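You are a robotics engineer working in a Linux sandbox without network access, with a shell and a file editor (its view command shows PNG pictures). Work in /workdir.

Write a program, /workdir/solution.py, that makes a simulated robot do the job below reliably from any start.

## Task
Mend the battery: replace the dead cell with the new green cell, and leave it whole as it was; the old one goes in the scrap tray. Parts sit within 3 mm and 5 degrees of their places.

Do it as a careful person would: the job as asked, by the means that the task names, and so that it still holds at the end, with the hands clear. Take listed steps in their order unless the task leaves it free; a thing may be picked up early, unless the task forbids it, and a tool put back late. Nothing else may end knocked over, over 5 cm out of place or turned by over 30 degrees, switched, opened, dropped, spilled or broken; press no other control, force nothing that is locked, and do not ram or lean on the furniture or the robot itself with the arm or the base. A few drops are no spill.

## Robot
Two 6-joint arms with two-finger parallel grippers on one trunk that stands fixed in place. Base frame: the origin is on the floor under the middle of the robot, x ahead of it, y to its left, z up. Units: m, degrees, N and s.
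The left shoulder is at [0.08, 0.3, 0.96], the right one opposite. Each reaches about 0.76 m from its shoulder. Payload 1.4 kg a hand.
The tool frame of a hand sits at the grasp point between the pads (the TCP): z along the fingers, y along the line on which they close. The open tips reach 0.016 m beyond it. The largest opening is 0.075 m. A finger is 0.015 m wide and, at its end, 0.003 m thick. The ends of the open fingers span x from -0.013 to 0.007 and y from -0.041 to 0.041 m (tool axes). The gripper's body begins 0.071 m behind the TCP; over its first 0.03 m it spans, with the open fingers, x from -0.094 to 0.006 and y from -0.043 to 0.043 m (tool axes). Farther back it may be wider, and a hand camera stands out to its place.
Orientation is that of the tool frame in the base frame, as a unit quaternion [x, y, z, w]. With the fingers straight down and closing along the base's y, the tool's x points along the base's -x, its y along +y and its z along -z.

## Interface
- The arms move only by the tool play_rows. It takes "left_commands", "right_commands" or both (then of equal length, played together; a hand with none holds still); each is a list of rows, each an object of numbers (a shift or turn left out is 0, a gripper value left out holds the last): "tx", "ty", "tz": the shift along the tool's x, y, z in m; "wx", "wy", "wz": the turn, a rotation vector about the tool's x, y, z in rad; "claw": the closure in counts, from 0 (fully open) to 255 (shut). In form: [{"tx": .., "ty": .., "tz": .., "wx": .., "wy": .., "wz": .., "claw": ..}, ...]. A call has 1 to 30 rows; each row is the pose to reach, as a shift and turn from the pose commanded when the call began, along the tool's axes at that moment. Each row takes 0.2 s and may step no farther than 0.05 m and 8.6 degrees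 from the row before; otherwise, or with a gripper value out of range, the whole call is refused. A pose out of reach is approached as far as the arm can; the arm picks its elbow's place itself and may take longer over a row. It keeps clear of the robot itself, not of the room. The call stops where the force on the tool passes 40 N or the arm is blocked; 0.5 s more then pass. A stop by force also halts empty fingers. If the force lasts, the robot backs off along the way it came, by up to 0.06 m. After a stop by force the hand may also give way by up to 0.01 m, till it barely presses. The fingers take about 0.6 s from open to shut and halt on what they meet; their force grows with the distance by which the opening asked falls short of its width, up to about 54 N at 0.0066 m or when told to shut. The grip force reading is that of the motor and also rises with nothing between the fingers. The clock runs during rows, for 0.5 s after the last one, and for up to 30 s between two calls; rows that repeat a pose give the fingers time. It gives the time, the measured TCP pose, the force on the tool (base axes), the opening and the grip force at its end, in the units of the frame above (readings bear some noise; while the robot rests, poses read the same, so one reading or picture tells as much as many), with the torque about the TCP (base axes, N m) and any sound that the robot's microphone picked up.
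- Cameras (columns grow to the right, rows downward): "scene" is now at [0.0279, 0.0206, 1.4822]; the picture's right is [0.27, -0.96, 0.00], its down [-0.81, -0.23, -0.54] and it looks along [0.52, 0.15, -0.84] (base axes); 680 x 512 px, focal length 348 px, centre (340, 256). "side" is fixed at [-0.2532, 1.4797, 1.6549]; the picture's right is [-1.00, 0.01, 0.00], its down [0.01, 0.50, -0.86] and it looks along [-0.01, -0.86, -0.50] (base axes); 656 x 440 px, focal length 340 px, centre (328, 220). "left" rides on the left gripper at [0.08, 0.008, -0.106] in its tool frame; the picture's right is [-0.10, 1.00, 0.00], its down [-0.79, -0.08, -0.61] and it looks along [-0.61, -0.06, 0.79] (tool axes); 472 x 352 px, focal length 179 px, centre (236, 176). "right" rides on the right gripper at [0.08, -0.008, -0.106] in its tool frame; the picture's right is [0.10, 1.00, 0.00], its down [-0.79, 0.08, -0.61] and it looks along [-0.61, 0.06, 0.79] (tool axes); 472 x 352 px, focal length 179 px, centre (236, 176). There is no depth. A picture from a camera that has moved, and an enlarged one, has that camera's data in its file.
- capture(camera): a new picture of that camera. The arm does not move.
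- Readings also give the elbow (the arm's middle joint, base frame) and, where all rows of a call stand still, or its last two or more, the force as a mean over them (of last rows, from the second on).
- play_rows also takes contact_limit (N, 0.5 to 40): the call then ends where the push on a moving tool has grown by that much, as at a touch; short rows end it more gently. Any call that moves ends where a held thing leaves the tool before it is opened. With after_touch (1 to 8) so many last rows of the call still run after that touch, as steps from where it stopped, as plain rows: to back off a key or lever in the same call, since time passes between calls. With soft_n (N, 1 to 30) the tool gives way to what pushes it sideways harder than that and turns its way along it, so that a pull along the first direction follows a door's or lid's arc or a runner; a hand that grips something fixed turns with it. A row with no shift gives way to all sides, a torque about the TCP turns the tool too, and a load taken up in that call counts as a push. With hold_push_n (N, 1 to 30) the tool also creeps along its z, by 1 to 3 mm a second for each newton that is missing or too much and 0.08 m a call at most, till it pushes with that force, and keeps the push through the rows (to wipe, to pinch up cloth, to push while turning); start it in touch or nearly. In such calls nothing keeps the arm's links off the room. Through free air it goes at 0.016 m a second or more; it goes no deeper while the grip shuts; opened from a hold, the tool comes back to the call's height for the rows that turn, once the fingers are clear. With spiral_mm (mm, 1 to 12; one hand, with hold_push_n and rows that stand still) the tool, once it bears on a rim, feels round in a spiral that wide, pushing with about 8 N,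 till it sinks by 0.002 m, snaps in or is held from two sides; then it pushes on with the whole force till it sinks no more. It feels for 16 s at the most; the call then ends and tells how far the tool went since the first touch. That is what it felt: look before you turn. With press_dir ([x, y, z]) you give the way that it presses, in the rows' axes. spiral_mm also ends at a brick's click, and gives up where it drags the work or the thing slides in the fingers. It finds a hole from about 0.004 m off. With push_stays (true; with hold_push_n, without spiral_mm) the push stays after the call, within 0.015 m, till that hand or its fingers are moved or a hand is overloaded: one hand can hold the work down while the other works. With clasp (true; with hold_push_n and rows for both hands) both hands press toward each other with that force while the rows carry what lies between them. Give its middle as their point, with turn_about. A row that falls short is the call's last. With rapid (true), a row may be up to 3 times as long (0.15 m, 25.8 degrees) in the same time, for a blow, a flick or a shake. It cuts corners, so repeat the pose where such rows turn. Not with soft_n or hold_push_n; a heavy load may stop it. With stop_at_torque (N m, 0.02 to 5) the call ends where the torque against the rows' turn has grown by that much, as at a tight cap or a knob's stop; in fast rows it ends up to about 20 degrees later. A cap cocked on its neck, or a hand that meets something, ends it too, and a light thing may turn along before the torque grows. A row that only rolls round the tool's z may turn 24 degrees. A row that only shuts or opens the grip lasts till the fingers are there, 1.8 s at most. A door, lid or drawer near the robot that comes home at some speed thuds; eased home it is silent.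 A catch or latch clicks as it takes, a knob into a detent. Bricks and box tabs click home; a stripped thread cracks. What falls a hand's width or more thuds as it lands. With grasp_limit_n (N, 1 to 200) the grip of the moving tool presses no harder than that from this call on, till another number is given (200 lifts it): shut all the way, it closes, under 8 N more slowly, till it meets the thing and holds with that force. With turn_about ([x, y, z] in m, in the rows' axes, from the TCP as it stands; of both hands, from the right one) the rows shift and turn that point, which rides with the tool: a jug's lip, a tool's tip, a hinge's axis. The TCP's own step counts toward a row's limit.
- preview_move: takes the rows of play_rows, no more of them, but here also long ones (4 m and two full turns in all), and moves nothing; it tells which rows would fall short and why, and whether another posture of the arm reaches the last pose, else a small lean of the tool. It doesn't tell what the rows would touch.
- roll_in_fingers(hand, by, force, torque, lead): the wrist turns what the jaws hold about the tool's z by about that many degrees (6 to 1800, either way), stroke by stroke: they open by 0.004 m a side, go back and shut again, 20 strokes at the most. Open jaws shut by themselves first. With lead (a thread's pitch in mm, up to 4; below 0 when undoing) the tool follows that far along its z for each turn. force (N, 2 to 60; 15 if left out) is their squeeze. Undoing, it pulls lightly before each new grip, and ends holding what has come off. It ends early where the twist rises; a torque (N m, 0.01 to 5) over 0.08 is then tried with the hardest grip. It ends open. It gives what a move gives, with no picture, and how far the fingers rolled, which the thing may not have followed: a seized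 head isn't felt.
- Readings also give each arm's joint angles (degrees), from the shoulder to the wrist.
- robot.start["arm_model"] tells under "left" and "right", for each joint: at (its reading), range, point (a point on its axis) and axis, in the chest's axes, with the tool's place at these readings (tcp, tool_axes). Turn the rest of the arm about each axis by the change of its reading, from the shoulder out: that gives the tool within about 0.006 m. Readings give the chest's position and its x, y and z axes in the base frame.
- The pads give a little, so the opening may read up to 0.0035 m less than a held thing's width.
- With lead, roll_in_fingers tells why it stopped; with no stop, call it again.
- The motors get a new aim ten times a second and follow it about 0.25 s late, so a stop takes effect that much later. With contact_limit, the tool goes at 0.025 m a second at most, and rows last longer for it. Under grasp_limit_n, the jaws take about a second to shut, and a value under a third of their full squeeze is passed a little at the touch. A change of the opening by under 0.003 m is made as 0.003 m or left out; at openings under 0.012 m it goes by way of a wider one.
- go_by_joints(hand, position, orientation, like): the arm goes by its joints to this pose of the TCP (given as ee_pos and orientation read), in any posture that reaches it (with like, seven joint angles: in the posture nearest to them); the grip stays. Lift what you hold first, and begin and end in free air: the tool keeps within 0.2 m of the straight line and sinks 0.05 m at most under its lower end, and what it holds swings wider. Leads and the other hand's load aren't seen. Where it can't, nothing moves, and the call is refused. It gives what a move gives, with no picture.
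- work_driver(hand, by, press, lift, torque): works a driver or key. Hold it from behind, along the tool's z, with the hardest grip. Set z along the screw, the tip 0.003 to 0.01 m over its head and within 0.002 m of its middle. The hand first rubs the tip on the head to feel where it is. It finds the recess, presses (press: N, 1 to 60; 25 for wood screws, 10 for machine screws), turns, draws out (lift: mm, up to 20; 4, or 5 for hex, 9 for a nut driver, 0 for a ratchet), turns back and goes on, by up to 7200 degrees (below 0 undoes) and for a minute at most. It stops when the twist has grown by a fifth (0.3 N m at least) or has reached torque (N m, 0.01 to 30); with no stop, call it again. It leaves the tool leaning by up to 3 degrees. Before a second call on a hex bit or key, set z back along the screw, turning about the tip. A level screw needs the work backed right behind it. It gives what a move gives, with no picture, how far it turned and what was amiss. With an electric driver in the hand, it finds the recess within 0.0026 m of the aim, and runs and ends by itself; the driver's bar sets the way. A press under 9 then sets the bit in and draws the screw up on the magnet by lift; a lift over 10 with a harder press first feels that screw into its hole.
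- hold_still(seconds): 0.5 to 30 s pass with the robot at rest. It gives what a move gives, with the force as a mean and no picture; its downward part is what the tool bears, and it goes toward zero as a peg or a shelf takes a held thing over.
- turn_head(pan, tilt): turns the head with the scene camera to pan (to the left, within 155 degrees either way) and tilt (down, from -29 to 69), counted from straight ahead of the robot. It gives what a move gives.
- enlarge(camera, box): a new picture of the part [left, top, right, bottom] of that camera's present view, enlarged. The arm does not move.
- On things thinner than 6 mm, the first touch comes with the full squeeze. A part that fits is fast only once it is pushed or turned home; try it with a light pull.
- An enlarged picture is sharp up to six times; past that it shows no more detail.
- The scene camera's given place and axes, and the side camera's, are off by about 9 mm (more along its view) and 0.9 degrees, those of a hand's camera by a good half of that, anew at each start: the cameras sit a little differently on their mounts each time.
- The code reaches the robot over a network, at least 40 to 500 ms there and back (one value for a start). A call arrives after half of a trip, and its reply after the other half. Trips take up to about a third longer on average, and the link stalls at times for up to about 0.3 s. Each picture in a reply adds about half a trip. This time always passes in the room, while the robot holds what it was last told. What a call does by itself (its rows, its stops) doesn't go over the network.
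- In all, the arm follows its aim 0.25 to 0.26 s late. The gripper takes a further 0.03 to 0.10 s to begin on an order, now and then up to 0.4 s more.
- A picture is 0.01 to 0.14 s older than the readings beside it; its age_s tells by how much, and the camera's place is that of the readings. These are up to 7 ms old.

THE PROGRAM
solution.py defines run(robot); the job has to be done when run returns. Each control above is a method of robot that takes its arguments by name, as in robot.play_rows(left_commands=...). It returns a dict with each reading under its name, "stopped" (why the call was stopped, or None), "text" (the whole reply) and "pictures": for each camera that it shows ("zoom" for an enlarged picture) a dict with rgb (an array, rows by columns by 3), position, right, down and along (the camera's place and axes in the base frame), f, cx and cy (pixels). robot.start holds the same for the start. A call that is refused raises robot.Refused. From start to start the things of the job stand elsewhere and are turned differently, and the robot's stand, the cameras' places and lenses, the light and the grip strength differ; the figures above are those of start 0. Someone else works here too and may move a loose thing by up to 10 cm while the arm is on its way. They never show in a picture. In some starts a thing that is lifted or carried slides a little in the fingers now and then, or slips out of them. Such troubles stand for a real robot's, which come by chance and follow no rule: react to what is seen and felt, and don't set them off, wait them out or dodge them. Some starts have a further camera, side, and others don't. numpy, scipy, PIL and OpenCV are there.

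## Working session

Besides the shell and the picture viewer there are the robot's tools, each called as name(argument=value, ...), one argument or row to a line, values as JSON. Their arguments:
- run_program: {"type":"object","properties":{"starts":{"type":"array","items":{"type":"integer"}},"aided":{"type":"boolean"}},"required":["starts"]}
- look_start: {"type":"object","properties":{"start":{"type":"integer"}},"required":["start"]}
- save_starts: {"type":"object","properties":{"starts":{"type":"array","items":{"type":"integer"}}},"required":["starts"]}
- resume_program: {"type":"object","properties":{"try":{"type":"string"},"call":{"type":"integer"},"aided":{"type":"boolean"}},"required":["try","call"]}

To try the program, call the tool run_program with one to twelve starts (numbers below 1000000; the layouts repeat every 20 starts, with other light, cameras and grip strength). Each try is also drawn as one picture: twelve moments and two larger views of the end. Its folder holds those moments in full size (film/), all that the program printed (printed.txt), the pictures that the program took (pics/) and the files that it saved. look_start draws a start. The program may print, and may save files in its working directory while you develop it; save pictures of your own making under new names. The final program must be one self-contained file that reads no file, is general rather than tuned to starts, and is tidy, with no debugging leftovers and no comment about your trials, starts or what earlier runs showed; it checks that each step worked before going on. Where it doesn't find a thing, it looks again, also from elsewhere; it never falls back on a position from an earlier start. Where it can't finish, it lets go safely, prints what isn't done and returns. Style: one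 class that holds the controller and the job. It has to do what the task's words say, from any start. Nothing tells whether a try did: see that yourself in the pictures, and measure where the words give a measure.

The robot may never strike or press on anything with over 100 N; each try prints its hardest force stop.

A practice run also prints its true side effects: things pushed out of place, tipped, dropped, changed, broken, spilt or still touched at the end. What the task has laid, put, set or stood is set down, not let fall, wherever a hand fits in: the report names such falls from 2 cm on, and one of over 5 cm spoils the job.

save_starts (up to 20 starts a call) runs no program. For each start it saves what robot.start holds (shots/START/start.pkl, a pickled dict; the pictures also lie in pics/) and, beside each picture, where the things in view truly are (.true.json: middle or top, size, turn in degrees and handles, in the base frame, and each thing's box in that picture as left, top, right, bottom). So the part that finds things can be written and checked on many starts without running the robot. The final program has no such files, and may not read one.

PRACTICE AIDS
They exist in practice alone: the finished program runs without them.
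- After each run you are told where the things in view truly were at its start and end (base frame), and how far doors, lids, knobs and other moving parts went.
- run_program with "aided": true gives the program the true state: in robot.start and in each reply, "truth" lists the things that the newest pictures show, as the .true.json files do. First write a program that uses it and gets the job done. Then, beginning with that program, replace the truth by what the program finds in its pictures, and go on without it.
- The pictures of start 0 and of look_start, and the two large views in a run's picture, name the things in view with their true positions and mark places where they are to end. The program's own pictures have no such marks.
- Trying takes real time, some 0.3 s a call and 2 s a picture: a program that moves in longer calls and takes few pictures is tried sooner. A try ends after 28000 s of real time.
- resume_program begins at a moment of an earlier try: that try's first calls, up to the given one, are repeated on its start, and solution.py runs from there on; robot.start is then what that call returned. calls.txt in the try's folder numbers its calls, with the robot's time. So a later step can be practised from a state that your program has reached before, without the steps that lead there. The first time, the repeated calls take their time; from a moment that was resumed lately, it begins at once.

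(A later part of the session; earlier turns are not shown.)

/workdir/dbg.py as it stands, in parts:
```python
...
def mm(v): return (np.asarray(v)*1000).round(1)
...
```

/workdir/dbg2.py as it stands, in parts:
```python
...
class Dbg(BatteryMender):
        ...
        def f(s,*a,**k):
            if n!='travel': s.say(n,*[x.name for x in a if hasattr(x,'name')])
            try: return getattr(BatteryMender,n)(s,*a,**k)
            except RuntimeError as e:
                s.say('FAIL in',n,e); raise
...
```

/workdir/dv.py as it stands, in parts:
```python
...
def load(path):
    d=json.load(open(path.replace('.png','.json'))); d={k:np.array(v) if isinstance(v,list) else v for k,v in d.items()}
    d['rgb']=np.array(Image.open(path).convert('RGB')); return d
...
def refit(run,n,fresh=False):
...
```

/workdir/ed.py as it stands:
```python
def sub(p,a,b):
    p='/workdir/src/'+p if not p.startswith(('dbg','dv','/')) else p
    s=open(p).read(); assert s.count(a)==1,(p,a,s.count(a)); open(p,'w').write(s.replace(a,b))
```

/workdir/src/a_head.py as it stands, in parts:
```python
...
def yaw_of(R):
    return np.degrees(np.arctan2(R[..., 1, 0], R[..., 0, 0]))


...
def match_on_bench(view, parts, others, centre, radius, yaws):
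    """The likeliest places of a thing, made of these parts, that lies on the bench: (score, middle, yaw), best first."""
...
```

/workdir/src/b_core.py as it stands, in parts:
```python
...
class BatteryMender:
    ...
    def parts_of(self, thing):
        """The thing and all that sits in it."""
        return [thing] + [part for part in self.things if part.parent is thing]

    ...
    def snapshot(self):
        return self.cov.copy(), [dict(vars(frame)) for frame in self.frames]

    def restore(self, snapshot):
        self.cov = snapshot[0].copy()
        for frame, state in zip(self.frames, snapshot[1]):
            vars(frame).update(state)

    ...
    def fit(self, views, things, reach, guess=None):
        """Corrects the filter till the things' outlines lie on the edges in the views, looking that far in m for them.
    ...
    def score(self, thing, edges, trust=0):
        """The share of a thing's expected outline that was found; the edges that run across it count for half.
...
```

```bash
cd /workdir && cat src/c_plan.py src/d_move.py
```

```text
    # ------------------------------------------------------------ planning

    def chart(self, view):
        """Lowers the map of clutter wherever this view shows free space."""
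        self.clutter = np.minimum(self.clutter, clutter_in(view, self.known_things(), self.trunk))
        if self.bench_top().any():
            self.bench = shadow_of(MAP[self.bench_top()])

    def bench_top(self):
        """The part of the map where the bench is seen to be free of clutter, specks left out."""
        return widen(widen(self.clutter > 0, 2) == 0, 2) > 0

    def heights(self, without=()):
        """How high everything but these things stands on the map; between the robot and the bench lies nothing."""
        heights = self.clutter.copy()
        heights[shadow_of(np.vstack([MAP[self.bench], corners_of([self.trunk])])) & ~self.bench] = 0
        standing = [thing for thing in self.things if self.whole_of(thing).seen
                    and not (thing in without or thing.parent in without or self.holder_of(self.whole_of(thing)))]
        for body in standing + [self.trunk]:
            for solid in body.solids:
                corners = body.p + solid.corners @ body.R.T
                heights = np.maximum(heights, shadow_of(corners) * (corners[:, 2].max() - TABLE_Z))
        return heights

    def maps(self, without):
        """The heights, widened by three margins: the first has to be kept, the others should be."""
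        heights = self.heights(without)
        return [widen(heights, margin / MAP_STEP) for margin in (0.004, 0.012, 0.024)]

    def spots_for(self, thing, gap, yaws=range(-180, 180, 15), spacing=4):
        """Poses for a thing on free bench, with this gap all round. Roomy ones with a short, low way there cost least."""
        heights = self.heights([thing])
        room = MAP_STEP * distance_transform_edt(self.bench_top() & (heights == 0))
        low, high = points_of(thing.solids).min(0), points_of(thing.solids).max(0)
        middles = MAP[::spacing, ::spacing][room[::spacing, ::spacing] > high[1] + gap] + thing.rest * UP
        p, R = np.repeat(middles, len(yaws), 0), np.tile(about_z(np.array(yaws)), (len(middles), 1, 1))
        spine, swing = np.linspace(low[0] + 0.6 * high[1], high[0] - 0.6 * high[1], 15), wrap(yaw_of(R) - yaw_of(thing.R))

        def under(share):
            along = about_z(yaw_of(thing.R) + share * swing)[:, None, :, 0]
            return map_index((thing.p + share * (p - thing.p))[:, None] + spine[:, None] * along)

        spare, heights = room[under(1)].min(1) - high[1], widen(heights, (high[1] + 0.015) / MAP_STEP)
        hurdle = np.max([heights[under(share)].max(1) for share in np.arange(0.15, 1, 0.15)], 0)
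        cost = (np.linalg.norm(p - thing.p, axis=1) / 0.1 + np.abs(swing) / 60 + np.maximum(hurdle - 0.04, 0) / 0.02
                + (np.maximum(gap + 0.025 - spare, 0) / 0.015) ** 2)
        return SimpleNamespace(p=p[spare > gap], R=R[spare > gap], cost=cost[spare > gap])

    def spots_in_tray(self, cell):
        """Poses for a cell on the tray's floor, level or with one end a little raised."""
        x, y, yaw, tilt = np.array(list(product(np.linspace(-0.03, 0.03, 5), (-0.012, 0, 0.012), range(0, 360, 15),
                                                (0, -12, 12)))).T
        R = Rot.from_euler("ZY", np.c_[yaw, tilt], degrees=True).as_matrix()
        corners = points_of(cell.solids) @ np.swapaxes(R, 1, 2)
        p = np.c_[x, y, 0.004 - corners[..., 2].min(1)]
        spare = (TRAY_INSIDE - np.abs(p[:, None] + corners)[..., :2]).min((1, 2))
        cost = np.abs(tilt) / 12 + (np.maximum(0.015 - spare, 0) / 0.008) ** 2
        fits = spare > 0.005
        return SimpleNamespace(p=self.tray.p + p[fits] @ self.tray.R.T, R=self.tray.R @ R[fits], cost=cost[fits])

    def in_tray(self, cell):
        return cell.parent is None and (np.abs((cell.p - self.tray.p) @ self.tray.R) < np.r_[TRAY_INSIDE, 0.022]).all()

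    @staticmethod
    def grasp_on(part, arm, along=0.0, lean=20, heading=0, side=0, origin=(0, 0, 0)):
        """A way to hold a part across: the tool's pose in its axes, or in the shell's if it sits at that origin."""
        axes = poise(heading, lean, side)
        return SimpleNamespace(arm=arm, at=np.add(origin, [along, 0, part.waist]) - part.pinch * axes[:, 2], axes=axes,
                               opening=part.opening, breadth=part.breadth,
                               cost=(lean / 20 - 1) ** 2 + abs(side) / 3 + 0.5 * (arm.hand == "right"))

    def grasps_on(self, thing):
        """All ways to hold a thing. The battery is held by the outermost part that is fast in it."""
        if thing is self.shell:
            handles = [part for part in (self.cover, self.strip) if part.fast][:1]
            return [self.grasp_on(part, self.left, 0, lean, heading, side, part.seat[0]) for part in handles
                    for lean, heading, side in product((10, 20, 30), (0, 180), (0, -6, 6))]
        leans = (-14, -7, 0, 10, 20, 28, 35) if thing.rest else (0, 10, 20, 30)
        return [self.grasp_on(thing, arm, 0, lean, heading) for arm, lean, heading in product(self.arms, leans, (0, 180))]

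    def press_grasp(self):
        """The right hand's pose in the shell's axes as its shut fingertips hold the connector down."""
        axes = poise(90, 20, 22)
        return SimpleNamespace(arm=self.right, at=PRESS_SPOT - 0.016 * axes[:, 2], axes=axes, opening=0.0, cost=0.0)

    def toil(self, grasp, p, R, maps):
        """The cost of a grasp at each of these poses of the thing: it grows near joint limits and other things."""
        arm, p, R = grasp.arm, p + R @ grasp.at, R @ grasp.axes
        cost = np.full(len(p), np.inf)
        near = np.flatnonzero(np.linalg.norm(p - 0.19 * R[..., 2] - arm.chain.points[1], axis=1) < 0.62)
        hits = headroom(maps, hand_cloud(grasp.opening), p[near], R[near]) < 0
        near, hits = near[~hits[0]], hits[:, ~hits[0]]
        if len(near):
            angles, short = self.angles_for(arm, p[near], R[near])
            room = np.degrees(np.minimum(angles - arm.chain.limits[0], arm.chain.limits[1] - angles)).min(1)
            cost[near] = np.where((short < 0.001) & (room > 4), hits.sum(0) + (np.maximum(25 - room, 0) / 11) ** 2, np.inf)
        return cost

    def work_cost(self, p, R):
        """The cost of all the work on the battery at each of these poses of it."""
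        duties = [self.press_grasp()] if self.strip.fast else []
        duties += [self.grasp_on(part, self.left, *part.pull, origin=part.seat[0]) for part in (self.cover, self.strip) if part.fast]
        duties += [self.grasp_on(part, self.left, origin=part.seat[0]) for part in (self.cover, self.cells[0], self.cells[-1])]
        maps, cost = self.maps([self.shell]), np.zeros(len(p))
        for duty in duties:
            open_ = np.isfinite(cost)
            cost[open_] += self.toil(duty, p[open_], R[open_], maps) * (1.5 if duty.arm is self.right else 0.5)
        return cost

    def parking_cost(self, p, R):
        """The cost of laying the next part aside, were the battery at this pose."""
        part, before = self.cover if self.cover.fast else self.strip, self.snapshot()
        self.put(self.shell, None, p, R, LYING)
        spots = self.spots_for(part, 0.02)
        cost = spots.cost + self.toil(self.grasp_on(part, self.left, *part.pull), spots.p, spots.R, self.maps([part]))
        self.restore(before)
        return 0.6 * cost.min(initial=np.inf)

    def work_spots(self):
        """Some well spread poses for the battery where both hands can work on it."""
        spots = self.spots_for(self.shell, 0.012, yaw_of(self.shell.R) + np.arange(-70, 71, 10), 3)
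        cost, best = spots.cost + self.work_cost(spots.p, spots.R), []
        for i in np.argsort(cost)[:np.isfinite(cost).sum()]:
            if len(best) < 16 and all(np.linalg.norm(spots.p[i] - spots.p[j]) > 0.04 for j in best):
                best.append(i)
        return SimpleNamespace(p=spots.p[best], R=spots.R[best],
                               cost=cost[best] + [self.parking_cost(spots.p[i], spots.R[i]) for i in best])

    def grasp_costs(self, thing, grasps):
        """What it costs to take a thing in each of these grasps, where it is now."""
        maps = self.maps([self.whole_of(thing)])
        return np.array([grasp.cost + self.toil(grasp, thing.p[None], thing.R[None], maps)[0] for grasp in grasps])

    def plan(self, thing, goals):
        """The best grasp for taking a thing to one of the goals: (grasp, p, R, True).

        Where no grasp suits both ends, the pose is a stop on the bench, from where another one does: (..., False).
        """
        arm, grasps = self.holder_of(thing), self.grasps_on(thing)
        there = self.maps([thing] + getattr(goals, "within", []))
        if arm:
            grasps = [SimpleNamespace(**{**vars(arm.grasp), "at": -thing.at @ thing.axes, "axes": thing.axes.T})] + grasps
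            first = np.r_[0.0, np.full(len(grasps) - 1, np.inf)]
        else:
            first = self.grasp_costs(thing, grasps)
        if not np.isfinite(first).any() or not len(goals.p):
            raise RuntimeError(f"there is no room to move the {thing.name}")
        last = np.array([goals.cost + self.toil(grasp, goals.p, goals.R, there) if np.isfinite(cost) or thing is not self.shell
                         else np.full(len(goals.p), np.inf) for grasp, cost in zip(grasps, first)])
        total = first[:, None] + last
        if total.min() > 6 and thing is not self.shell:
            stops, there = self.spots_for(thing, 0.025, range(-180, 180, 30), 9), self.maps([thing])
            stay = np.array([self.toil(grasp, stops.p, stops.R, there) for grasp in grasps])
            onward = stay + np.array([grasp.cost for grasp in grasps])[:, None] + last.min(1, keepdims=True)
            detour = 4 + first[:, None] + stay + 0.4 * stops.cost + onward.min(0)
            if detour.min(initial=np.inf) < total.min():
                best, stop = np.unravel_index(np.argmin(detour), detour.shape)
                return grasps[best], stops.p[stop], stops.R[stop], False
        if not np.isfinite(total.min()):
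            raise RuntimeError(f"no hand can take the {thing.name} where it has to go")
        best, goal = np.unravel_index(np.argmin(total), total.shape)
        return grasps[best], goals.p[goal], goals.R[goal], True

    # ------------------------------------------------------------ moving

    def angles_for(self, arm, p, R):
        """The joint readings at which the tool truly has this pose (or poses), and how far they fall short."""
        axes = R @ arm.tool.axes.T
        angles, short = inverse(arm.chain, p - axes @ arm.tool.at - arm.base.p, axes)
        return angles - arm.joints.errors, short

    def play(self, arm, rows, **options):
        """Plays rows, and checks that they ran through and that what the hand held is still in it."""
        reply = self.note(self.robot.play_rows(**{arm.hand + "_commands": rows}, **options))
        load = self.load_of(arm)
        if load and arm.width < arm.grasp.breadth - 0.007:
            self.lay(load, load.p, yaw_of(load.R))
            load.known = False
            raise RuntimeError(f"the {load.name} slipped out of the fingers")
        if reply["stopped"]:
            raise RuntimeError(f"the {arm.hand} arm was stopped: {reply['stopped']}")

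    def move(self, arm, p, R=None, step=0.025):
        """Takes the tool to a pose along a straight line."""
        angles, short = self.angles_for(arm, p, arm.tool.R if R is None else R)
        if short > 0.015:
            raise RuntimeError(f"the {arm.hand} arm does not reach that far")
        shift, swing = forward(arm.chain, angles)[0] - arm.p, angles - arm.joints.angles
        turning = np.degrees(abs(swing[0]) + abs(swing[1:4].sum()) + np.abs(swing[4:]).sum())
        count = int(np.ceil(max(np.linalg.norm(shift) / step, turning / 7.5, 1)))
        shares = np.arange(1, min(count, 30) + 1)[:, None] / count
        axes = forward(arm.chain, arm.joints.angles + shares * swing)[1]
        self.play(arm, [dict(zip(("tx", "ty", "tz", "wx", "wy", "wz"), row.tolist()))
                        for row in np.c_[shares * shift @ arm.R, turn_of(arm.R.T @ axes)]])
        if count > 30:
            self.move(arm, p, R, step)

    def settle(self, arm, p, R, within, step=0.025):
        """Moves till the readings say that the tool is there, in spite of the joints' friction."""
        for _ in range(4):
            self.move(arm, p, R, step)
            error = np.linalg.norm(np.r_[arm.tool.p - p, 0.06 * turn_of(R.T @ arm.tool.R)])
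            if error < within:
                return
        if error > within + 0.004:
            raise RuntimeError(f"the {arm.hand} hand does not get to its place")

    def travel(self, arm, p, R):
        """Takes the tool and its load to a pose: up, across and down, no higher than what lies between calls for."""
        cloud, load, start = hand_cloud(arm.width), self.load_of(arm), arm.tool.p
        for part in self.parts_of(load) if load else []:
            cloud = np.vstack([cloud, (part.p + cloud_of(part.solids, 0.015) @ part.R.T - start) @ arm.tool.R])
        shares = np.linspace(0, 1, 40)[:, None]
        swing = self.angles_for(arm, p, R)[0] - arm.joints.angles
        axes = forward(arm.chain, arm.joints.angles + arm.joints.errors + shares * swing)[1]
        maps, ways = self.maps([])[1:2], []
        for level in np.arange(min(start[2], p[2], 0.97), 0.975, 0.008):
            a, b = np.maximum(start, [-9, -9, level]), np.maximum(p, [-9, -9, level])
            ways.append((min(headroom(maps, cloud, a + shares * (b - a), axes).min(), 0.016), -level, a, b))
        _, _, a, b = max(ways, key=lambda way: way[:2])
        if a[2] > start[2] + 0.003:
            self.move(arm, a)
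        if b[2] > p[2] + 0.003:
            self.move(arm, b, R)
        self.move(arm, p, R)

    def rise(self, arm, by, step=0.01):
        self.move(arm, arm.tool.p + by * UP, step=step)

    def carry(self, thing, p, R, how, **options):
        """Takes a held thing to a pose in one of the ways above."""
        axes = R @ thing.axes.T
        how(self.holder_of(thing), p - axes @ thing.at, axes, **options)

    def grip(self, arm, opening):
        self.play(arm, [{"claw": claw_for(opening)}] * 2)

    def push_down(self, arm, force, **options):
        self.play(arm, [{}] * 8, hold_push_n=force, press_dir=(-UP @ arm.R).tolist(), **options)

    def parked(self, arm):
        return np.linalg.norm(arm.tool.p - PARKS[arm.hand][0]) < 0.04

    def park(self, *arms):
        for arm in arms:
            if not self.parked(arm):
                self.travel(arm, *PARKS[arm.hand])

    # ------------------------------------------------------------ handling

    def clasp(self, thing, grasp):
        """Shuts the fingers on a thing, after two looks at it on the way down."""
        arm, whole = grasp.arm, self.whole_of(thing)

        def pose(above):
            return thing.p + thing.R @ grasp.at + above * UP, thing.R @ grasp.axes

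        self.grip(arm, grasp.opening)
        self.travel(arm, *pose(0.06))
        if not arm.aligned:
            self.align_eye(arm, whole)
        self.look([whole], arm)
        self.settle(arm, *pose(0.022), 0.003)
        self.look([whole], arm)
        self.settle(arm, *pose(0), 0.0018, step=0.008)
        if whole is self.shell and not self.home:
            self.home = whole.p, yaw_of(whole.R)
        arm.grasp = SimpleNamespace(**{**vars(grasp), "at": (arm.tool.p - thing.p) @ thing.R * [1, 0, 1]})
        self.grip(arm, 0)
        if not -0.005 < arm.width - grasp.breadth < 0.004:
            raise RuntimeError(f"the fingers did not close on the {thing.name}")

    def take_hold(self, thing, arm):
        """From now on the thing goes with the hand, squared up between its fingers."""
        R = arm.tool.R @ arm.grasp.axes.T
        self.put(thing, arm.tool, arm.tool.p - R @ arm.grasp.at, R, HELD)
        thing.fast = False

    def pick_up(self, thing, grasp):
        self.park(*[arm for arm in self.arms if arm is not grasp.arm])
        self.clasp(thing, grasp)
        self.take_hold(thing, grasp.arm)
        self.rise(grasp.arm, 0.022, step=0.003)
        self.look_round(grasp.arm)

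    def let_go(self, arm):
        """Opens the fingers, and draws them up clear of what they held."""
        self.grip(arm, arm.grasp.opening)
        arm.grasp = None
        self.rise(arm, 0.055)

    def set_down(self, thing, p, R, container=None):
        """Carries a held thing to a pose on the bench or in a container, lets go of it there and looks at it."""
        arm, above = self.holder_of(thing), 0.04 if container else 0.02
        if container:
            at, axes = (p - container.p) @ container.R, container.R.T @ R
        self.carry(thing, p + above * UP, R, self.travel)
        self.look_round(arm)
        if container:
            p, R = container.p + container.R @ at, container.R @ axes
        self.carry(thing, p + 0.008 * UP, R, self.move, step=0.006)
        self.carry(thing, p - 0.003 * UP, R, self.move, step=0.004)
        if thing.p[2] > p[2] + 0.002:
            self.carry(thing, p - 0.003 * UP, R, self.move, step=0.004)
        self.lay(thing, thing.p, yaw_of(thing.R))
        self.let_go(arm)
        self.look([thing], arm)

    def fetch(self, thing, goals):
        """Gets a thing into a hand that can take it to one of the goals, and returns that goal."""
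        for _ in range(8):
            grasp, p, R, direct = self.plan(thing, goals)
            if not self.holder_of(thing):
                self.pick_up(thing, grasp)
            elif direct:
                return p, R
            else:
                self.set_down(thing, p, R)
        raise RuntimeError(f"the {thing.name} does not come to lie the right way")

    def set_aside(self, thing):
        self.set_down(thing, *self.fetch(thing, self.spots_for(thing, 0.02)))
```

```bash
cd /workdir && cat src/e_job.py; cat dbg.py dbg2.py x3.py dv.py mk.sh ed.py
```

```text
    # ------------------------------------------------------------ the steps of the job

    def survey(self):
        """Finds the things, sets the left hand's camera right and maps the bench."""
        self.park(*self.arms)
        if not self.shell.known:
            self.find(self.shell)
        if not self.left.aligned:
            way = unit((self.shell.p - self.left.chain.points[0]) * [1, 1, 0])
            self.travel(self.left, self.shell.p - 0.06 * way + 0.13 * UP, poise(np.degrees(np.arctan2(way[1], way[0])), 10))
            self.align_eye(self.left, self.shell)
            self.chart(self.look([self.shell], self.left)[1])
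        for thing in (self.tray, self.new_cell):
            if not thing.known:
                self.find(thing)
        self.park(*self.arms)
        self.chart(self.shoot("left"))
        self.chart(self.shoot("scene", bench_grid(MAP.mean((0, 1)), 0.3, 0.3, TABLE_Z).reshape(-1, 3)))

    def free_new_cell(self):
        """Lays the new cell in the open if it is hard to get at, before other things are put down round it."""
        cell = self.new_cell
        if self.holder_of(cell) or self.grasp_costs(cell, self.grasps_on(cell)).min() > 2:
            self.set_aside(cell)

    def bring_battery(self):
        """Moves the battery to where both hands can work on it, unless it lies well enough."""
        spots, p, R = self.work_spots(), self.shell.p, self.shell.R
        here = self.work_cost(p[None], R[None])[0] + self.parking_cost(p, R)
        if self.holder_of(self.shell) or not here < spots.cost.min(initial=np.inf) + 3:
            self.set_down(self.shell, *self.fetch(self.shell, spots))

    def pull_off(self, part):
        """Pulls a part out of its catches with the left hand, while the right one holds the shell down."""
        press, grasp = self.press_grasp(), self.grasp_on(part, self.left, *part.pull)

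        def press_pose(above):
            return self.shell.p + self.shell.R @ press.at + above * UP, self.shell.R @ press.axes

        self.park(self.left)
        self.grip(self.right, 0.04)
        self.travel(self.right, *press_pose(0.07))
        if not self.right.aligned:
            self.align_eye(self.right, self.shell)
        self.look([self.shell], self.right)
        self.grip(self.right, 0)
        self.clasp(part, grasp)
        self.settle(self.right, *press_pose(0.006), 0.0025)
        self.push_down(self.right, 22, push_stays=True)
        self.sounds, start = "", self.left.tool.p
        try:
            for _ in range(2):
                if "pop" not in self.sounds:
                    self.rise(self.left, 0.015, step=0.002)
        finally:
            if "pop" in self.sounds:
                self.take_hold(part, self.left)
        if part.fast:
            self.move(self.left, start, step=0.003)
            raise RuntimeError(f"the {part.name} did not come off")
        self.rise(self.right, 0.04)
        self.park(self.right)
        self.rise(self.left, 0.03)
        self.cov[self.shell.slot, self.shell.slot] += np.diag(variance(NUDGED))
        self.look_round(self.left)

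    def take_off(self, part):
        """Takes the cover or the strip off the battery and lays it aside."""
        if part.fast:
            self.bring_battery()
            self.pull_off(part)
        if part.parent:
            self.set_aside(part)

    def scrap_dead_cell(self):
        if not self.dead_cell:
            self.park(*self.arms)
            self.sort_cells(self.look([self.shell]))
        cell = self.dead_cell
        if not self.in_tray(cell):
            self.set_down(cell, *self.fetch(cell, self.spots_in_tray(cell)), self.tray)
        if not self.in_tray(cell):
            raise RuntimeError("the dead cell is not in the tray")

    def seat(self, part):
        """Brings a held part in line over its seat and lowers it in. Tells whether it went home."""
        arm = self.holder_of(part)
        for _ in range(6):
            self.carry(part, *self.seat_of(part, part.hover), self.move, step=0.008)
            self.look([part, self.shell], arm)
            off = self.off_seat(part)
            if np.abs(off[:, :2]).max() < 0.001 and np.ptp(off[:, 2]) < 0.003:
                break
        self.sounds = ""
        for above in np.arange(part.hover - 0.004, -0.0055, -0.004):
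            self.carry(part, *self.seat_of(part, above), self.move, step=0.002)
        for force in (20, 30) if part.pull else ():
            if "snap" not in self.sounds:
                self.push_down(arm, force)
        if part.pull:
            return "snap" in self.sounds
        self.look([part, self.shell], arm)
        return np.abs(self.off_seat(part)).max() < 0.0025

    def put_in(self, part):
        """Puts a part into its seat; the strip and the cover have to snap home."""
        if not part.fast:
            p, R = self.seat_of(part)
            self.fetch(part, SimpleNamespace(p=p[None], R=R[None], cost=np.zeros(1), within=[self.shell]))
            arm = self.holder_of(part)
            self.carry(part, *self.seat_of(part, 0.04), self.travel)
            self.look([part, self.shell], arm)
            if not any(self.seat(part) for _ in range(3)):
                raise RuntimeError(f"the {part.name} does not go home")
            self.put(part, self.shell, *self.seat_of(part), LOOSE)
            part.fast = bool(part.pull)
            self.let_go(arm)
            self.look([part, self.shell], arm)
            if np.abs(self.off_seat(part)).max() > 0.0025:
                raise RuntimeError(f"the {part.name} does not sit in its place")
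            self.put(part, self.shell, *self.seat_of(part), SEATED)

    def put_battery_back(self):
        """Takes the battery to the free spot that is nearest to where it lay, unless it lies there still."""
        (p, yaw), shell = self.home, self.shell
        if self.holder_of(shell) or np.linalg.norm(shell.p - p) > 0.03 or abs(wrap(yaw_of(shell.R) - yaw)) > 12:
            spots = self.spots_for(shell, 0.003, yaw + np.array([-8, 0, 8]), 2)
            spots.cost = np.linalg.norm(spots.p - p, axis=1) / 0.004 + np.abs(wrap(yaw_of(spots.R) - yaw)) / 4
            near = np.argsort(spots.cost)[:60]
            self.set_down(shell, *self.fetch(shell, SimpleNamespace(p=spots.p[near], R=spots.R[near], cost=spots.cost[near])))

    def finish(self):
        """Takes the hands clear and looks the work over."""
        self.park(*self.arms)
        self.look([self.shell, self.cover])
        self.look([self.tray, self.dead_cell])
        self.scrap_dead_cell()
        self.park(*self.arms)

    def recover(self):
        """After a step that failed: frees the hands of what they did not lift, and finds what has gone astray."""
        for arm in self.arms[::-1]:
            load = self.load_of(arm)
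            if load:
                self.grip(arm, 0)
            elif arm.grasp:
                self.let_go(arm)
            if arm.tool.p[2] < TABLE_Z + 0.06:
                self.rise(arm, 0.04)
        for thing in self.things:
            thing.known |= thing.fast
            if thing.seen and not thing.known and not self.holder_of(thing):
                self.find(thing)
        for thing in self.things:
            if self.holder_of(thing) and not thing.known:
                thing.known = True
                self.set_aside(thing)

    def persist(self, step):
        """Tries a step a few times, putting things right in between, and tells whether it worked."""
        for attempt in range(7):
            try:
                if attempt:
                    self.recover()
                step()
                return True
            except (RuntimeError, self.robot.Refused) as trouble:
                print(f"Trouble: {trouble}")
        return False

    def stand_down(self):
        """Puts down what the hands hold, on a free spot or else right below, and takes them clear."""
        def unload(arm):
            if self.load_of(arm):
                self.set_aside(self.load_of(arm))

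        def release(arm):
            load = self.load_of(arm)
            if load:
                for _ in range(3):
                    self.push_down(arm, 6)
                self.lay(load, load.p, yaw_of(load.R))
            if arm.grasp:
                self.let_go(arm)

        for step, arm in product((unload, release, self.park), self.arms[::-1]):
            try:
                step(arm)
            except (RuntimeError, self.robot.Refused) as trouble:
                print(f"Trouble: {trouble}")

    def mend(self):
        steps = [("finding the things", self.survey),
                 ("getting at the new cell", self.free_new_cell),
                 ("taking the cover off", lambda: self.take_off(self.cover)),
                 ("taking the clamp strip off", lambda: self.take_off(self.strip)),
                 ("putting the dead cell in the scrap tray", self.scrap_dead_cell),
                 ("putting the new cell in", lambda: self.put_in(self.new_cell)),
                 ("fitting the clamp strip", lambda: self.put_in(self.strip)),
                 ("fitting the cover", lambda: self.put_in(self.cover)),
                 ("putting the battery back in its place", self.put_battery_back),
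                 ("the last check", self.finish)]
        for number, (_, step) in enumerate(steps):
            if not self.persist(step):
                self.stand_down()
                print("Not done: " + "; ".join(name for name, _ in steps[number:]))
                return
        print("The battery is mended, and the dead cell is in the scrap tray.")

from PIL import Image
np.set_printoptions(suppress=True,linewidth=200)
def rv(R): return np.degrees(turn_of(R)).round(2)
def mm(v): return (np.asarray(v)*1000).round(1)
def draw(view,edges=(),scale=1,wire=()):
    im=np.clip(view.rgb,0,255).astype(np.uint8)
    im=(255*(im/255.)**0.7).astype(np.uint8)
    im=cv2.resize(im,None,fx=scale,fy=scale,interpolation=cv2.INTER_CUBIC)
    S=lambda p:tuple(int(round(x)) for x in np.clip((p+0.5)*scale-0.5,-9999,9999))
    for b in wire:
        for s in b.solids:
            for p,q,_,_ in s.creases:
                W=b.p+np.array([p,q])@b.R.T
                if ((W-view.camera.p)@view.camera.R[:,2]).min()<0.02: continue
                uv=project(view,W); cv2.line(im,S(uv[0]),S(uv[1]),(255,255,0),1)
    for e in edges:
        if e.view is not view: continue
        P=project(view,e.body.p+e.local@e.body.R.T)
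        for p,g in zip(P,e.good): cv2.circle(im,S(p),1,(0,255,255) if g else (255,0,255),-1)
    return Image.fromarray(im)

import pickle,time
class Dbg(BatteryMender):
    def __init__(s,robot):
        s.nfit=0; s.truth={}; s.ncall=0; s.quiet=False
        super().__init__(robot)
    def note(s,r):
        s.ncall+=1
        for t in r.get('truth') or []:
            if 'centre' in t: s.truth[t['name']]=t
        if r.get('stopped') or r.get('heard'): s.say('   !!',r.get('stopped'),r.get('heard'))
        return super().note(r)
    def say(s,*a):
        with open('log.txt','a') as f: print(f'[{s.ncall} {s.reading["t"]}]',*a,file=f)
    def fit(s,views,things,reach,guess=None):
        s.nfit+=1
        st={k:v for k,v in vars(s).items() if k in('frames','things','cov','trunk','arms','left','right','shell','cover','strip','cells','new_cell','tray','dead_cell','cameras','bench','clutter','home','reading')}
        st['reading']={k:v for k,v in s.reading.items() if k not in('pictures','truth')}
        pickle.dump((st,[SimpleNamespace(**{**vars(v),'rgb':None}) for v in views],things,reach,guess),open(f'fit{s.nfit:03d}.pkl','wb'))
        e=super().fit(views,things,reach,guess)
        for i,v in enumerate(views): draw(v,e).save(f'fit{s.nfit:03d}_{i}.jpg',quality=85)
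        def d(t):
            own=[x for x in e if x.body in s.parts_of(t)]
            if not own: return t.name+':none'
            g=np.concatenate([x.good[x.telling] for x in own]); a=np.concatenate([x.across[x.telling] for x in own])
            return f'{t.name}:{s.score(t,e,3):.2f}({g.sum()}/{len(g)},{g[a].sum()}/{a.sum()})'
        s.say(f'  fit{s.nfit} r{reach*1000:.0f}',' '.join(d(t) for t in things))
        return e
    def shoot(s,camera,points=None):
        v=super().shoot(camera,points); v.file=s.ncall; v.gain=s.gains[camera]; return v
    def state(s):
        s.say('   state',[(t.name,mm(t.p).tolist(),round(float(yaw_of(t.R)),1)) for t in s.things if t.known and t.parent is not s.shell])
    def dump(s,name):
        r=s.robot; s.robot=None; pickle.dump(vars(s),open(name,'wb')); s.robot=r
    def plan(s,thing,goals):
        t0=time.process_time(); g,p,R,d=super().plan(thing,goals)
        s.say('plan',thing.name,g.arm.hand,'lean',round(float(np.degrees(np.arcsin(g.axes[0,2])))),'flip' if g.axes[1,1]<0 else '','->',mm(p),round(float(yaw_of(R))),'tilt',round(float(np.degrees(np.arcsin(R[2,0])))),d,f'{time.process_time()-t0:.1f}s')
        return g,p,R,d
    def missing_in(s,views,things):
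        v=super().missing_in(views,things)
        if v: s.say('   MISSING',[t.name for t in v])
        for t in things:
            if s.holder_of(t): s.say('     in hand',t.name,mm(-t.at@t.axes-s.holder_of(t).grasp.at),rv(s.holder_of(t).grasp.axes@t.axes))
            if t is not s.shell and s.shell in things and t is not s.tray and np.abs(s.off_seat(t)).max()<0.06: s.say('     off seat',t.name,mm(s.off_seat(t)).tolist())
        return v
    def persist(s,step):
        ok=super().persist(step); s.say('== step done',ok); s.state()
        if step==s.survey: s.dump('state.pkl')
        return ok
    def recover(s):
        s.say('RECOVER'); super().recover(); s.state()
    def play(s,arm,rows,**o):
        try: super().play(arm,rows,**o)
        finally:
            r=s.reading; s.say('       play',arm.hand,len(rows),list(o),'p',mm(arm.tool.p),'F',r[arm.hand+'_force'],'w',arm.width)
for _n in ('survey','bring_battery','pull_off','clasp','set_down','seat','put_in','find','travel','sort_cells'):
    def _w(n):
        def f(s,*a,**k):
            if n!='travel': s.say(n,*[x.name for x in a if hasattr(x,'name')])
            try: return getattr(BatteryMender,n)(s,*a,**k)
            except RuntimeError as e:
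                s.say('FAIL in',n,e); raise
        return f
    setattr(Dbg,_n,_w(_n))
def run(robot):
    x=Dbg(robot)
    try: x.mend()
    finally: x.dump('state_end.pkl')
"""offline helpers"""
import pickle,json,glob,sys,time
import numpy as np,cv2
from PIL import Image
from mont import mont
def build(extra=''):
    src=''.join(open('/workdir/src/'+f).read() for f in sorted(__import__('os').listdir('/workdir/src')) if f.endswith('.py'))
    return src+extra
exec(build())
exec(open('/workdir/dbg.py').read())
def load(path):
    d=json.load(open(path.replace('.png','.json'))); d={k:np.array(v) if isinstance(v,list) else v for k,v in d.items()}
    d['rgb']=np.array(Image.open(path).convert('RGB')); return d
def truth_of(s):
    T={}
    for f in glob.glob(f'/workdir/shots/{s}/pics/*.true.json'):
        for t in json.load(open(f))['things']:
            if 'centre' in t: T[t['name']]=t
    return T
def state(path):
    m=BatteryMender.__new__(BatteryMender); vars(m).update(pickle.load(open(path,'rb'))); return m
def refit(run,n,fresh=False):
    st,views,things,reach,guess=pickle.load(open(f'{run}/fit{n:03d}.pkl','rb'))
    m=BatteryMender.__new__(BatteryMender); vars(m).update(st)
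    if 'bench' not in st:
        m.clutter=state(run+'/state.pkl').clutter; m.bench=shadow_of(MAP[m.bench_top()])
    if fresh:
        m.tray.solids=tray_shape(); m.strip.solids=strip_shape(); m.cover.solids=cover_shape(); m.shell.solids=shell_shape()
        for c in m.cells+[m.new_cell]: c.solids=cell_shape(c.solids[0].colour)
    calls=[int(l.split()[0]) for l in open(run+'/calls.txt') if l.split()[-1] in('capture','enlarge')]
    pngs=[f for f in sorted(glob.glob(run+'/pics/*.png'),key=lambda f:int(f.split('/')[-1].split('_')[0])) if '/000_' not in f]
    for v in views: v.rgb=(load(pngs[calls.index(v.file-1)])['rgb']*v.gain).astype(np.float32)
    return m,views,things,reach,guess
def mapim(m,extra=()):
    H=m.heights(); im=cv2.applyColorMap((np.sqrt(H/0.3)*255).clip(0,255).astype(np.uint8),cv2.COLORMAP_TURBO)[...,::-1].copy(); im[m.bench_top()&(H==0)]=(200,200,200)
    im=cv2.resize(im,None,fx=3,fy=3,interpolation=cv2.INTER_NEAREST)
    for t,p,R,c in extra:
        P=p+points_of(t.solids)@R.T; q=((P[:,:2]-MAP[0,0,:2])/MAP_STEP*3+1)[:,::-1]
        cv2.polylines(im,[cv2.convexHull(q.astype(np.int32))],True,c,2)
    return Image.fromarray(im[::-1,::-1]).crop((60,130,660,640))
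#!/bin/bash
cat src/*.py dbg.py dbg2.py $1 > solution.py
def sub(p,a,b):
    p='/workdir/src/'+p if not p.startswith(('dbg','dv','/')) else p
    s=open(p).read(); assert s.count(a)==1,(p,a,s.count(a)); open(p,'w').write(s.replace(a,b))
```

```bash
cd /workdir && ls runs/ && grep -n "FAIL\|MISSING\|RECOVER\|== step\|!!" runs/020_start5/log.txt; cat runs/020_start5/printed.txt; ls runs/020_start14 | head -80
```

```text
002_start0
003_start0
004_start0
005_start3
006_start3
007_start3
008_start3
009_start3
010_start3
011_start3
012_start3
013_start3
014_start14
014_start3
014_start6
015_start3
016_start3
017_start16
017_start3
018_start11
018_start12
018_start13
018_start14
018_start17
018_start19
018_start2
018_start5
018_start7
018_start8
019_start16
019_start7
020_start14
020_start17
020_start5
020_start7
22:[26 21.8] == step done True
24:[26 21.8] == step done True
63:[61 75.5] FAIL in pull_off the battery is not where it should be
64:[61 75.5] RECOVER
74:[68 82.2] FAIL in pull_off the battery is not where it should be
75:[68 82.2] RECOVER
101:[94 112.8]    !! None pop
125:[114 138.9] == step done True
150:[138 175.7]    !! None pop
173:[157 203.9] == step done True
211:[189 249.7] == step done True
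267:[235 298.7] == step done True
311:[271 338.7]    !! None snap
318:[276 345.9] == step done True
373:[321 388.9]    !! None snap
380:[326 394.9] == step done True
414:[357 427.6] == step done True
423:[361 434.8] == step done True
Trouble: the battery is not where it should be
Trouble: the battery is not where it should be
The battery is mended, and the dead cell is in the scrap tray.
calls.txt
film
film.png
fit001.pkl
fit001_0.jpg
fit002.pkl
fit002_0.jpg
fit003.pkl
fit003_0.jpg
fit004.pkl
fit004_0.jpg
fit004_1.jpg
fit005.pkl
fit005_0.jpg
fit005_1.jpg
fit006.pkl
fit006_0.jpg
fit007.pkl
fit007_0.jpg
fit008.pkl
fit008_0.jpg
fit009.pkl
fit009_0.jpg
fit010.pkl
fit010_0.jpg
fit011.pkl
fit011_0.jpg
fit012.pkl
fit012_0.jpg
fit012_1.jpg
fit013.pkl
fit013_0.jpg
fit013_1.jpg
fit014.pkl
fit014_0.jpg
fit014_1.jpg
fit015.pkl
fit015_0.jpg
fit015_1.jpg
fit016.pkl
fit016_0.jpg
fit017.pkl
fit017_0.jpg
fit018.pkl
fit018_0.jpg
fit019.pkl
fit019_0.jpg
fit020.pkl
fit020_0.jpg
fit021.pkl
fit021_0.jpg
fit021_1.jpg
fit022.pkl
fit022_0.jpg
fit022_1.jpg
fit023.pkl
fit023_0.jpg
fit023_1.jpg
fit024.pkl
fit024_0.jpg
fit024_1.jpg
fit025.pkl
fit025_0.jpg
fit026.pkl
fit026_0.jpg
fit027.pkl
fit027_0.jpg
fit028.pkl
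fit028_0.jpg
fit029.pkl
fit029_0.jpg
fit029_1.jpg
fit030.pkl
fit030_0.jpg
fit030_1.jpg
fit031.pkl
fit031_0.jpg
fit032.pkl
fit032_0.jpg
fit033.pkl
```

```bash
cd /workdir && sed -n 50,100p runs/020_start5/log.txt
```

```text
[48 53.7]      in hand battery [-1.  -0.5 -0.7] [0.3  0.24 0.  ]
[49 57.2]        play left 3 [] p [502.9 119.7 778.4] F [-2.9, 1.0, -3.4] w 0.0492
[50 58.7]        play left 3 [] p [503.2 118.5 771.9] F [1.6, -1.4, 2.2] w 0.0492
[51 60.1]        play left 2 [] p [503.8 116.7 771.9] F [0.5, 0.6, 0.9] w 0.075
[52 62.2]        play left 6 [] p [504.3 116.  823.2] F [0.6, -0.2, -0.6] w 0.075
[55 62.2]   fit19 r4 battery:0.88(317/363,75/82)
[55 62.2]   fit20 r12 battery:0.91(322/363,79/82)
[55 62.2] pull_off cover
[56 65.8]        play left 4 [] p [505.6 116.9 911. ] F [-0.7, 0.2, -0.7] w 0.075
[57 70.2]        play left 18 [] p [218.2 439.4 970.4] F [-0.9, -0.4, -1.0] w 0.075
[58 71.7]        play right 2 [] p [ 240.1 -181.   960.3] F [-1.0, -0.4, -0.1] w 0.0399
[59 75.5]        play right 15 [] p [543.1 -18.4 842. ] F [-3.1, -0.8, -0.4] w 0.0399
[61 75.5]   fit21 r12 battery:0.16(7/99,2/17)
[61 75.5] FAIL in pull_off the battery is not where it should be
[61 75.5] RECOVER
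[61 75.5] find battery
[63 75.5]   fit22 r12 battery:0.91(273/292,60/68)
[64 75.5]   fit23 r12 battery:0.74(244/291,39/67)
[64 75.5]    state [('battery', [503.6, 118.5, 740.0], -71.6), ('new cell', [344.2, 167.3, 750.7], -139.8), ('scrap tray', [652.6, 57.3, 739.9], 14.8)]
[64 75.5] bring_battery
[64 75.5] pull_off cover
[65 81.1]        play right 2 [] p [544.5 -18.1 843.7] F [-2.4, -0.5, 0.4] w 0.0399
[66 82.2]        play right 1 [] p [543.3 -20.7 841.6] F [1.6, 0.6, 0.1] w 0.0399
[68 82.2]   fit24 r12 battery:0.14(5/98,2/17)
[68 82.2] FAIL in pull_off the battery is not where it should be
[68 82.2] RECOVER
[68 82.2] find battery
[70 82.2]   fit25 r12 battery:0.93(277/291,61/68)
[71 82.2]   fit26 r12 battery:0.74(244/291,39/67)
[71 82.2]    state [('battery', [503.5, 118.4, 740.0], -71.6), ('new cell', [344.1, 167.3, 750.7], -139.8), ('scrap tray', [652.4, 57.1, 739.9], 14.8)]
[71 82.2] bring_battery
[71 82.2] pull_off cover
[72 87.7]        play right 2 [] p [542.7 -21.1 841.2] F [0.2, 1.1, 0.2] w 0.0399
[73 88.7]        play right 1 [] p [542.2 -21.4 839.3] F [2.5, 1.4, 0.6] w 0.0399
[75 88.7]   fit27 r12 battery:0.89(94/99,14/17)
[78 88.7]   fit28 r4 battery:0.92(372/390,75/85)
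[78 88.7]   fit29 r12 battery:0.92(372/390,75/85)
[79 93.0]        play right 2 [] p [540.7 -29.  837.3] F [-1.3, -1.1, 1.2] w 0.0
[79 93.0] clasp cover
[80 94.2]        play left 2 [] p [218.  439.  970.7] F [0.4, 0.1, -0.8] w 0.075
[81 99.1]        play left 20 [] p [519.7  62.5 903.4] F [-3.2, 1.1, -0.2] w 0.075
[82 100.5]        play left 3 [] p [518.7  61.4 833.2] F [0.7, -0.1, 0.7] w 0.075
[85 100.5]   fit30 r4 battery:0.96(329/339,68/70)
[85 100.5]   fit31 r12 battery:0.96(329/339,68/70)
[86 103.6]        play left 2 [] p [521.6  60.6 794.5] F [-1.0, -0.4, 0.5] w 0.075
[89 103.6]   fit32 r4 battery:0.91(321/340,61/71)
[89 103.6]   fit33 r12 battery:0.91(321/340,61/71)
[90 106.9]        play left 3 [] p [518.5  61.2 772.7] F [-1.6, 0.4, 0.3] w 0.075
[91 108.9]        play left 2 [] p [518.9  61.6 771.5] F [-0.1, -0.3, 0.3] w 0.0492
[92 110.3]        play right 3 [] p [540.  -23.7 778.5] F [-1.2, 1.1, 0.9] w 0.0
[93 112.8]        play right 8 ['hold_push_n', 'press_dir', 'push_stays'] p [537.8 -21.5 768.9] F [-1.5, -8.0, 22.8] w 0.0
```

```bash
cd /workdir && cat mont.py && python -c "
from mont import mont
from PIL import Image
ims=[Image.open(f'runs/020_start5/fit{n:03d}_0.jpg') for n in (21,24,27)]
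W=sum(i.width for i in ims); o=Image.new('RGB',(W,ims[0].height)); x=0
for i in ims: o.paste(i,(x,0)); x+=i.width
o.save('v/a.png')"
```

```text
import sys
from PIL import Image, ImageDraw
def mont(files,out,cols=2,scale=1.0,labels=None):
    ims=[Image.open(f).convert('RGB') if isinstance(f,str) else f for f in files]
    ims=[i.resize((int(i.width*scale),int(i.height*scale)),Image.LANCZOS) for i in ims]
    w=max(i.width for i in ims);h=max(i.height for i in ims)
    rows=(len(ims)+cols-1)//cols
    M=Image.new('RGB',(w*cols,h*rows))
    for k,i in enumerate(ims):
        M.paste(i,((k%cols)*w,(k//cols)*h))
        ImageDraw.Draw(M).text(((k%cols)*w+3,(k//cols)*h+3),labels[k] if labels else (files[k][-34:] if isinstance(files[k],str) else str(k)),fill=(255,255,0))
    M.save(out)
if __name__=='__main__':
    mont(sys.argv[4:],sys.argv[1],int(sys.argv[2]),float(sys.argv[3]))
```

View /workdir/v/a.png

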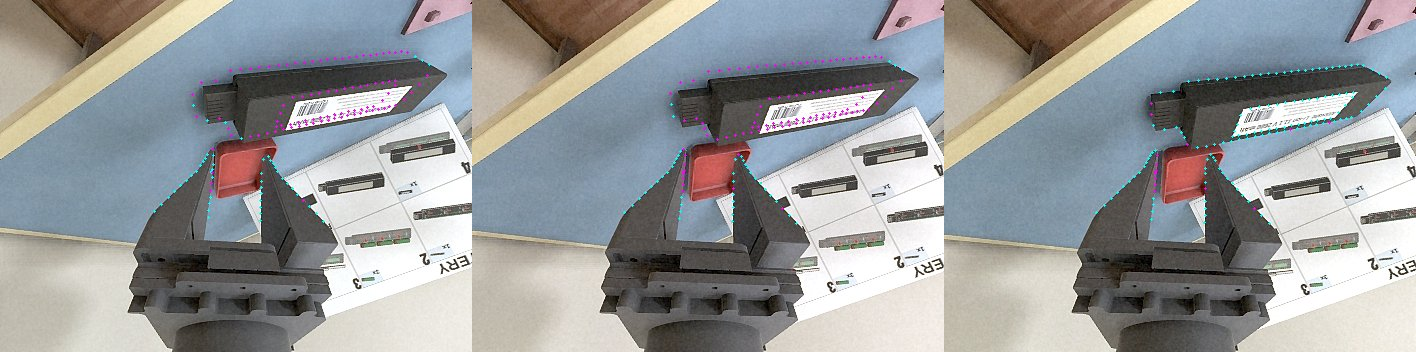

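```bash
cd /workdir && cat > t14.py <<'E'
from dv import *
for n in (21,24,27):
    m,views,things,reach,guess=refit('runs/020_start5',n)
    view=views[0]; thing=things[0]; arm=m.right
    yaw=yaw_of(thing.R)
    G=match_on_bench(view, m.parts_of(thing), [arm.tool, arm.fingers], thing.p, 0.055, yaw + np.arange(-12, 13, 3))
    print([(round(float(s),2),mm(p-thing.p).tolist(),round(float(y-yaw))) for s,p,y in G[:4]])
    b=m.snapshot()
    for g in (guess,None):
        for r in (0.012,0.02,0.03):
            e=m.fit(views,things,r,g); print(n,g is None,r,round(m.score(thing,e),2), np.degrees(arm.joints.errors).round(1)); m.restore(b)
E
python t14.py
```

```text
[(0.33, [15.5, -54.4, -0.0], 0), (0.33, [11.6, -54.4, -0.0], 3), (0.33, [34.9, -42.7, -0.0], -12), (0.33, [34.9, -38.8, -0.0], -9)]
21 False 0.012 0.0 [0. 0. 0. 0. 0. 0.]
21 False 0.02 0.0 [0. 0. 0. 0. 0. 0.]
21 False 0.03 0.0 [0. 0. 0. 0. 0. 0.]
21 True 0.012 0.0 [0. 0. 0. 0. 0. 0.]
21 True 0.02 0.0 [0. 0. 0. 0. 0. 0.]
21 True 0.03 0.0 [0. 0. 0. 0. 0. 0.]Traceback (most recent call last):
  File "/workdir/t14.py", line 3, in <module>
    m,views,things,reach,guess=refit('runs/020_start5',n)
                               ~~~~~^^^^^^^^^^^^^^^^^^^^^
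  File "/workdir/dv.py", line 32, in refit
    for v in views: v.rgb=(load(pngs[calls.index(v.file-1)])['rgb']*v.gain).astype(np.float32)
                                     ~~~~~~~~~~~^^^^^^^^^^
ValueError: 67 is not in list
```

```bash
cd /workdir && head -12 runs/020_start5/calls.txt; ls runs/020_start5/pics | head -20
```

```text
1 2.4 s play_rows
2 5.1 s play_rows
3 6.2 s play_rows
4 6.5 s enlarge
5 7.5 s enlarge
6 8.3 s enlarge
7 12.0 s play_rows
8 13.8 s play_rows
9 14.2 s capture
10 15.0 s enlarge
11 15.5 s capture
12 18.6 s play_rows
000_left.json
000_left.png
000_right.json
000_right.png
000_scene.json
000_scene.png
000_side.json
000_side.png
005_zoom.json
005_zoom.png
006_zoom.json
006_zoom.png
007_zoom.json
007_zoom.png
011_left.json
011_left.png
012_zoom.json
012_zoom.png
013_left.json
013_left.png
```

```bash
cd /workdir && cat runs/020_start5/pics/005_zoom.json; python - <<'E'
from ed import sub
sub('dv.py',"""    calls=[int(l.split()[0]) for l in open(run+'/calls.txt') if l.split()[-1] in('capture','enlarge')]
    pngs=[f for f in sorted(glob.glob(run+'/pics/*.png'),key=lambda f:int(f.split('/')[-1].split('_')[0])) if '/000_' not in f]
    for v in views: v.rgb=(load(pngs[calls.index(v.file-1)])['rgb']*v.gain).astype(np.float32)
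""","""    pngs=[f for f in sorted(glob.glob(run+'/pics/*.png'),key=lambda f:int(f.split('/')[-1].split('_')[0])) if '/000_' not in f]
    calls=[]; k=1
    for l in open(run+'/calls.txt'):
        k+=1
        if l.split()[-1] in('capture','enlarge'):
            k+=json.load(open(pngs[len(calls)].replace('.png','.json')))['position'][2]<1.3
            calls.append(k)
    for v in views: v.rgb=(load(pngs[calls.index(v.file)])['rgb']*v.gain).astype(np.float32)
""")
E
python t14.py
```

```text
{"position": [0.0279, 0.0197, 1.482], "right": [0.258, -0.9661, 0.0], "down": [-0.8134, -0.2172, -0.5396], "along": [0.5213, 0.1392, -0.8419], "f": 564.2, "cx": 391.4, "cy": 175.6, "age_s": 0.092}[(0.85, [-3.9, 54.4, -0.0], -3), (0.84, [3.9, 23.3, -0.0], 0), (0.81, [-3.9, 54.4, -0.0], -6), (0.79, [3.9, 23.3, -0.0], 3)]
21 False 0.012 0.1 [0.  0.1 0.1 0.4 0.1 0.4]
21 False 0.02 0.21 [-0.   0.2  0.1  1.9  1.9 -0.3]
21 False 0.03 0.63 [-0.1  0.2  0.1  2.   1.9 -0.3]
21 True 0.012 0.75 [ 0.   0.2  0.1  2.   2.1 -0.2]
21 True 0.02 0.88 [-0.1  0.2  0.1  2.1  2.  -0.3]
21 True 0.03 0.88 [-0.1  0.2  0.1  2.1  2.  -0.3]
[(0.84, [-3.9, 54.4, 0.0], -3), (0.83, [3.9, 27.2, 0.0], 0), (0.8, [-3.9, 54.4, 0.0], -6), (0.79, [7.8, 23.3, 0.0], 3)]
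24 False 0.012 0.08 [-0.1 -0.   0.   0.4  0.3 -0.6]
24 False 0.02 0.37 [-0.1  0.2  0.1  2.   1.8 -0.3]
24 False 0.03 0.88 [-0.   0.1  0.1  2.2  1.9 -0.2]
24 True 0.012 0.88 [-0.   0.2  0.1  2.2  2.  -0.2]
24 True 0.02 0.88 [-0.   0.2  0.1  2.2  2.  -0.2]
24 True 0.03 0.87 [-0.   0.2  0.1  2.2  2.  -0.2]
[(0.82, [7.8, 23.3, 0.0], 0), (0.82, [-3.9, 54.4, 0.0], -3), (0.78, [7.8, 23.3, 0.0], 3), (0.78, [-3.9, 54.4, 0.0], -6)]
27 False 0.012 0.87 [-0.   0.2  0.1  2.2  2.1 -0.2]
27 False 0.02 0.88 [-0.   0.2  0.1  2.2  2.  -0.2]
27 False 0.03 0.88 [-0.   0.2  0.1  2.2  2.1 -0.2]
27 True 0.012 0.81 [-0.   0.2  0.1  2.2  2.  -0.2]
27 True 0.02 0.88 [-0.   0.2  0.1  2.2  2.1 -0.2]
27 True 0.03 0.88 [-0.   0.2  0.1  2.2  2.1 -0.2]
```

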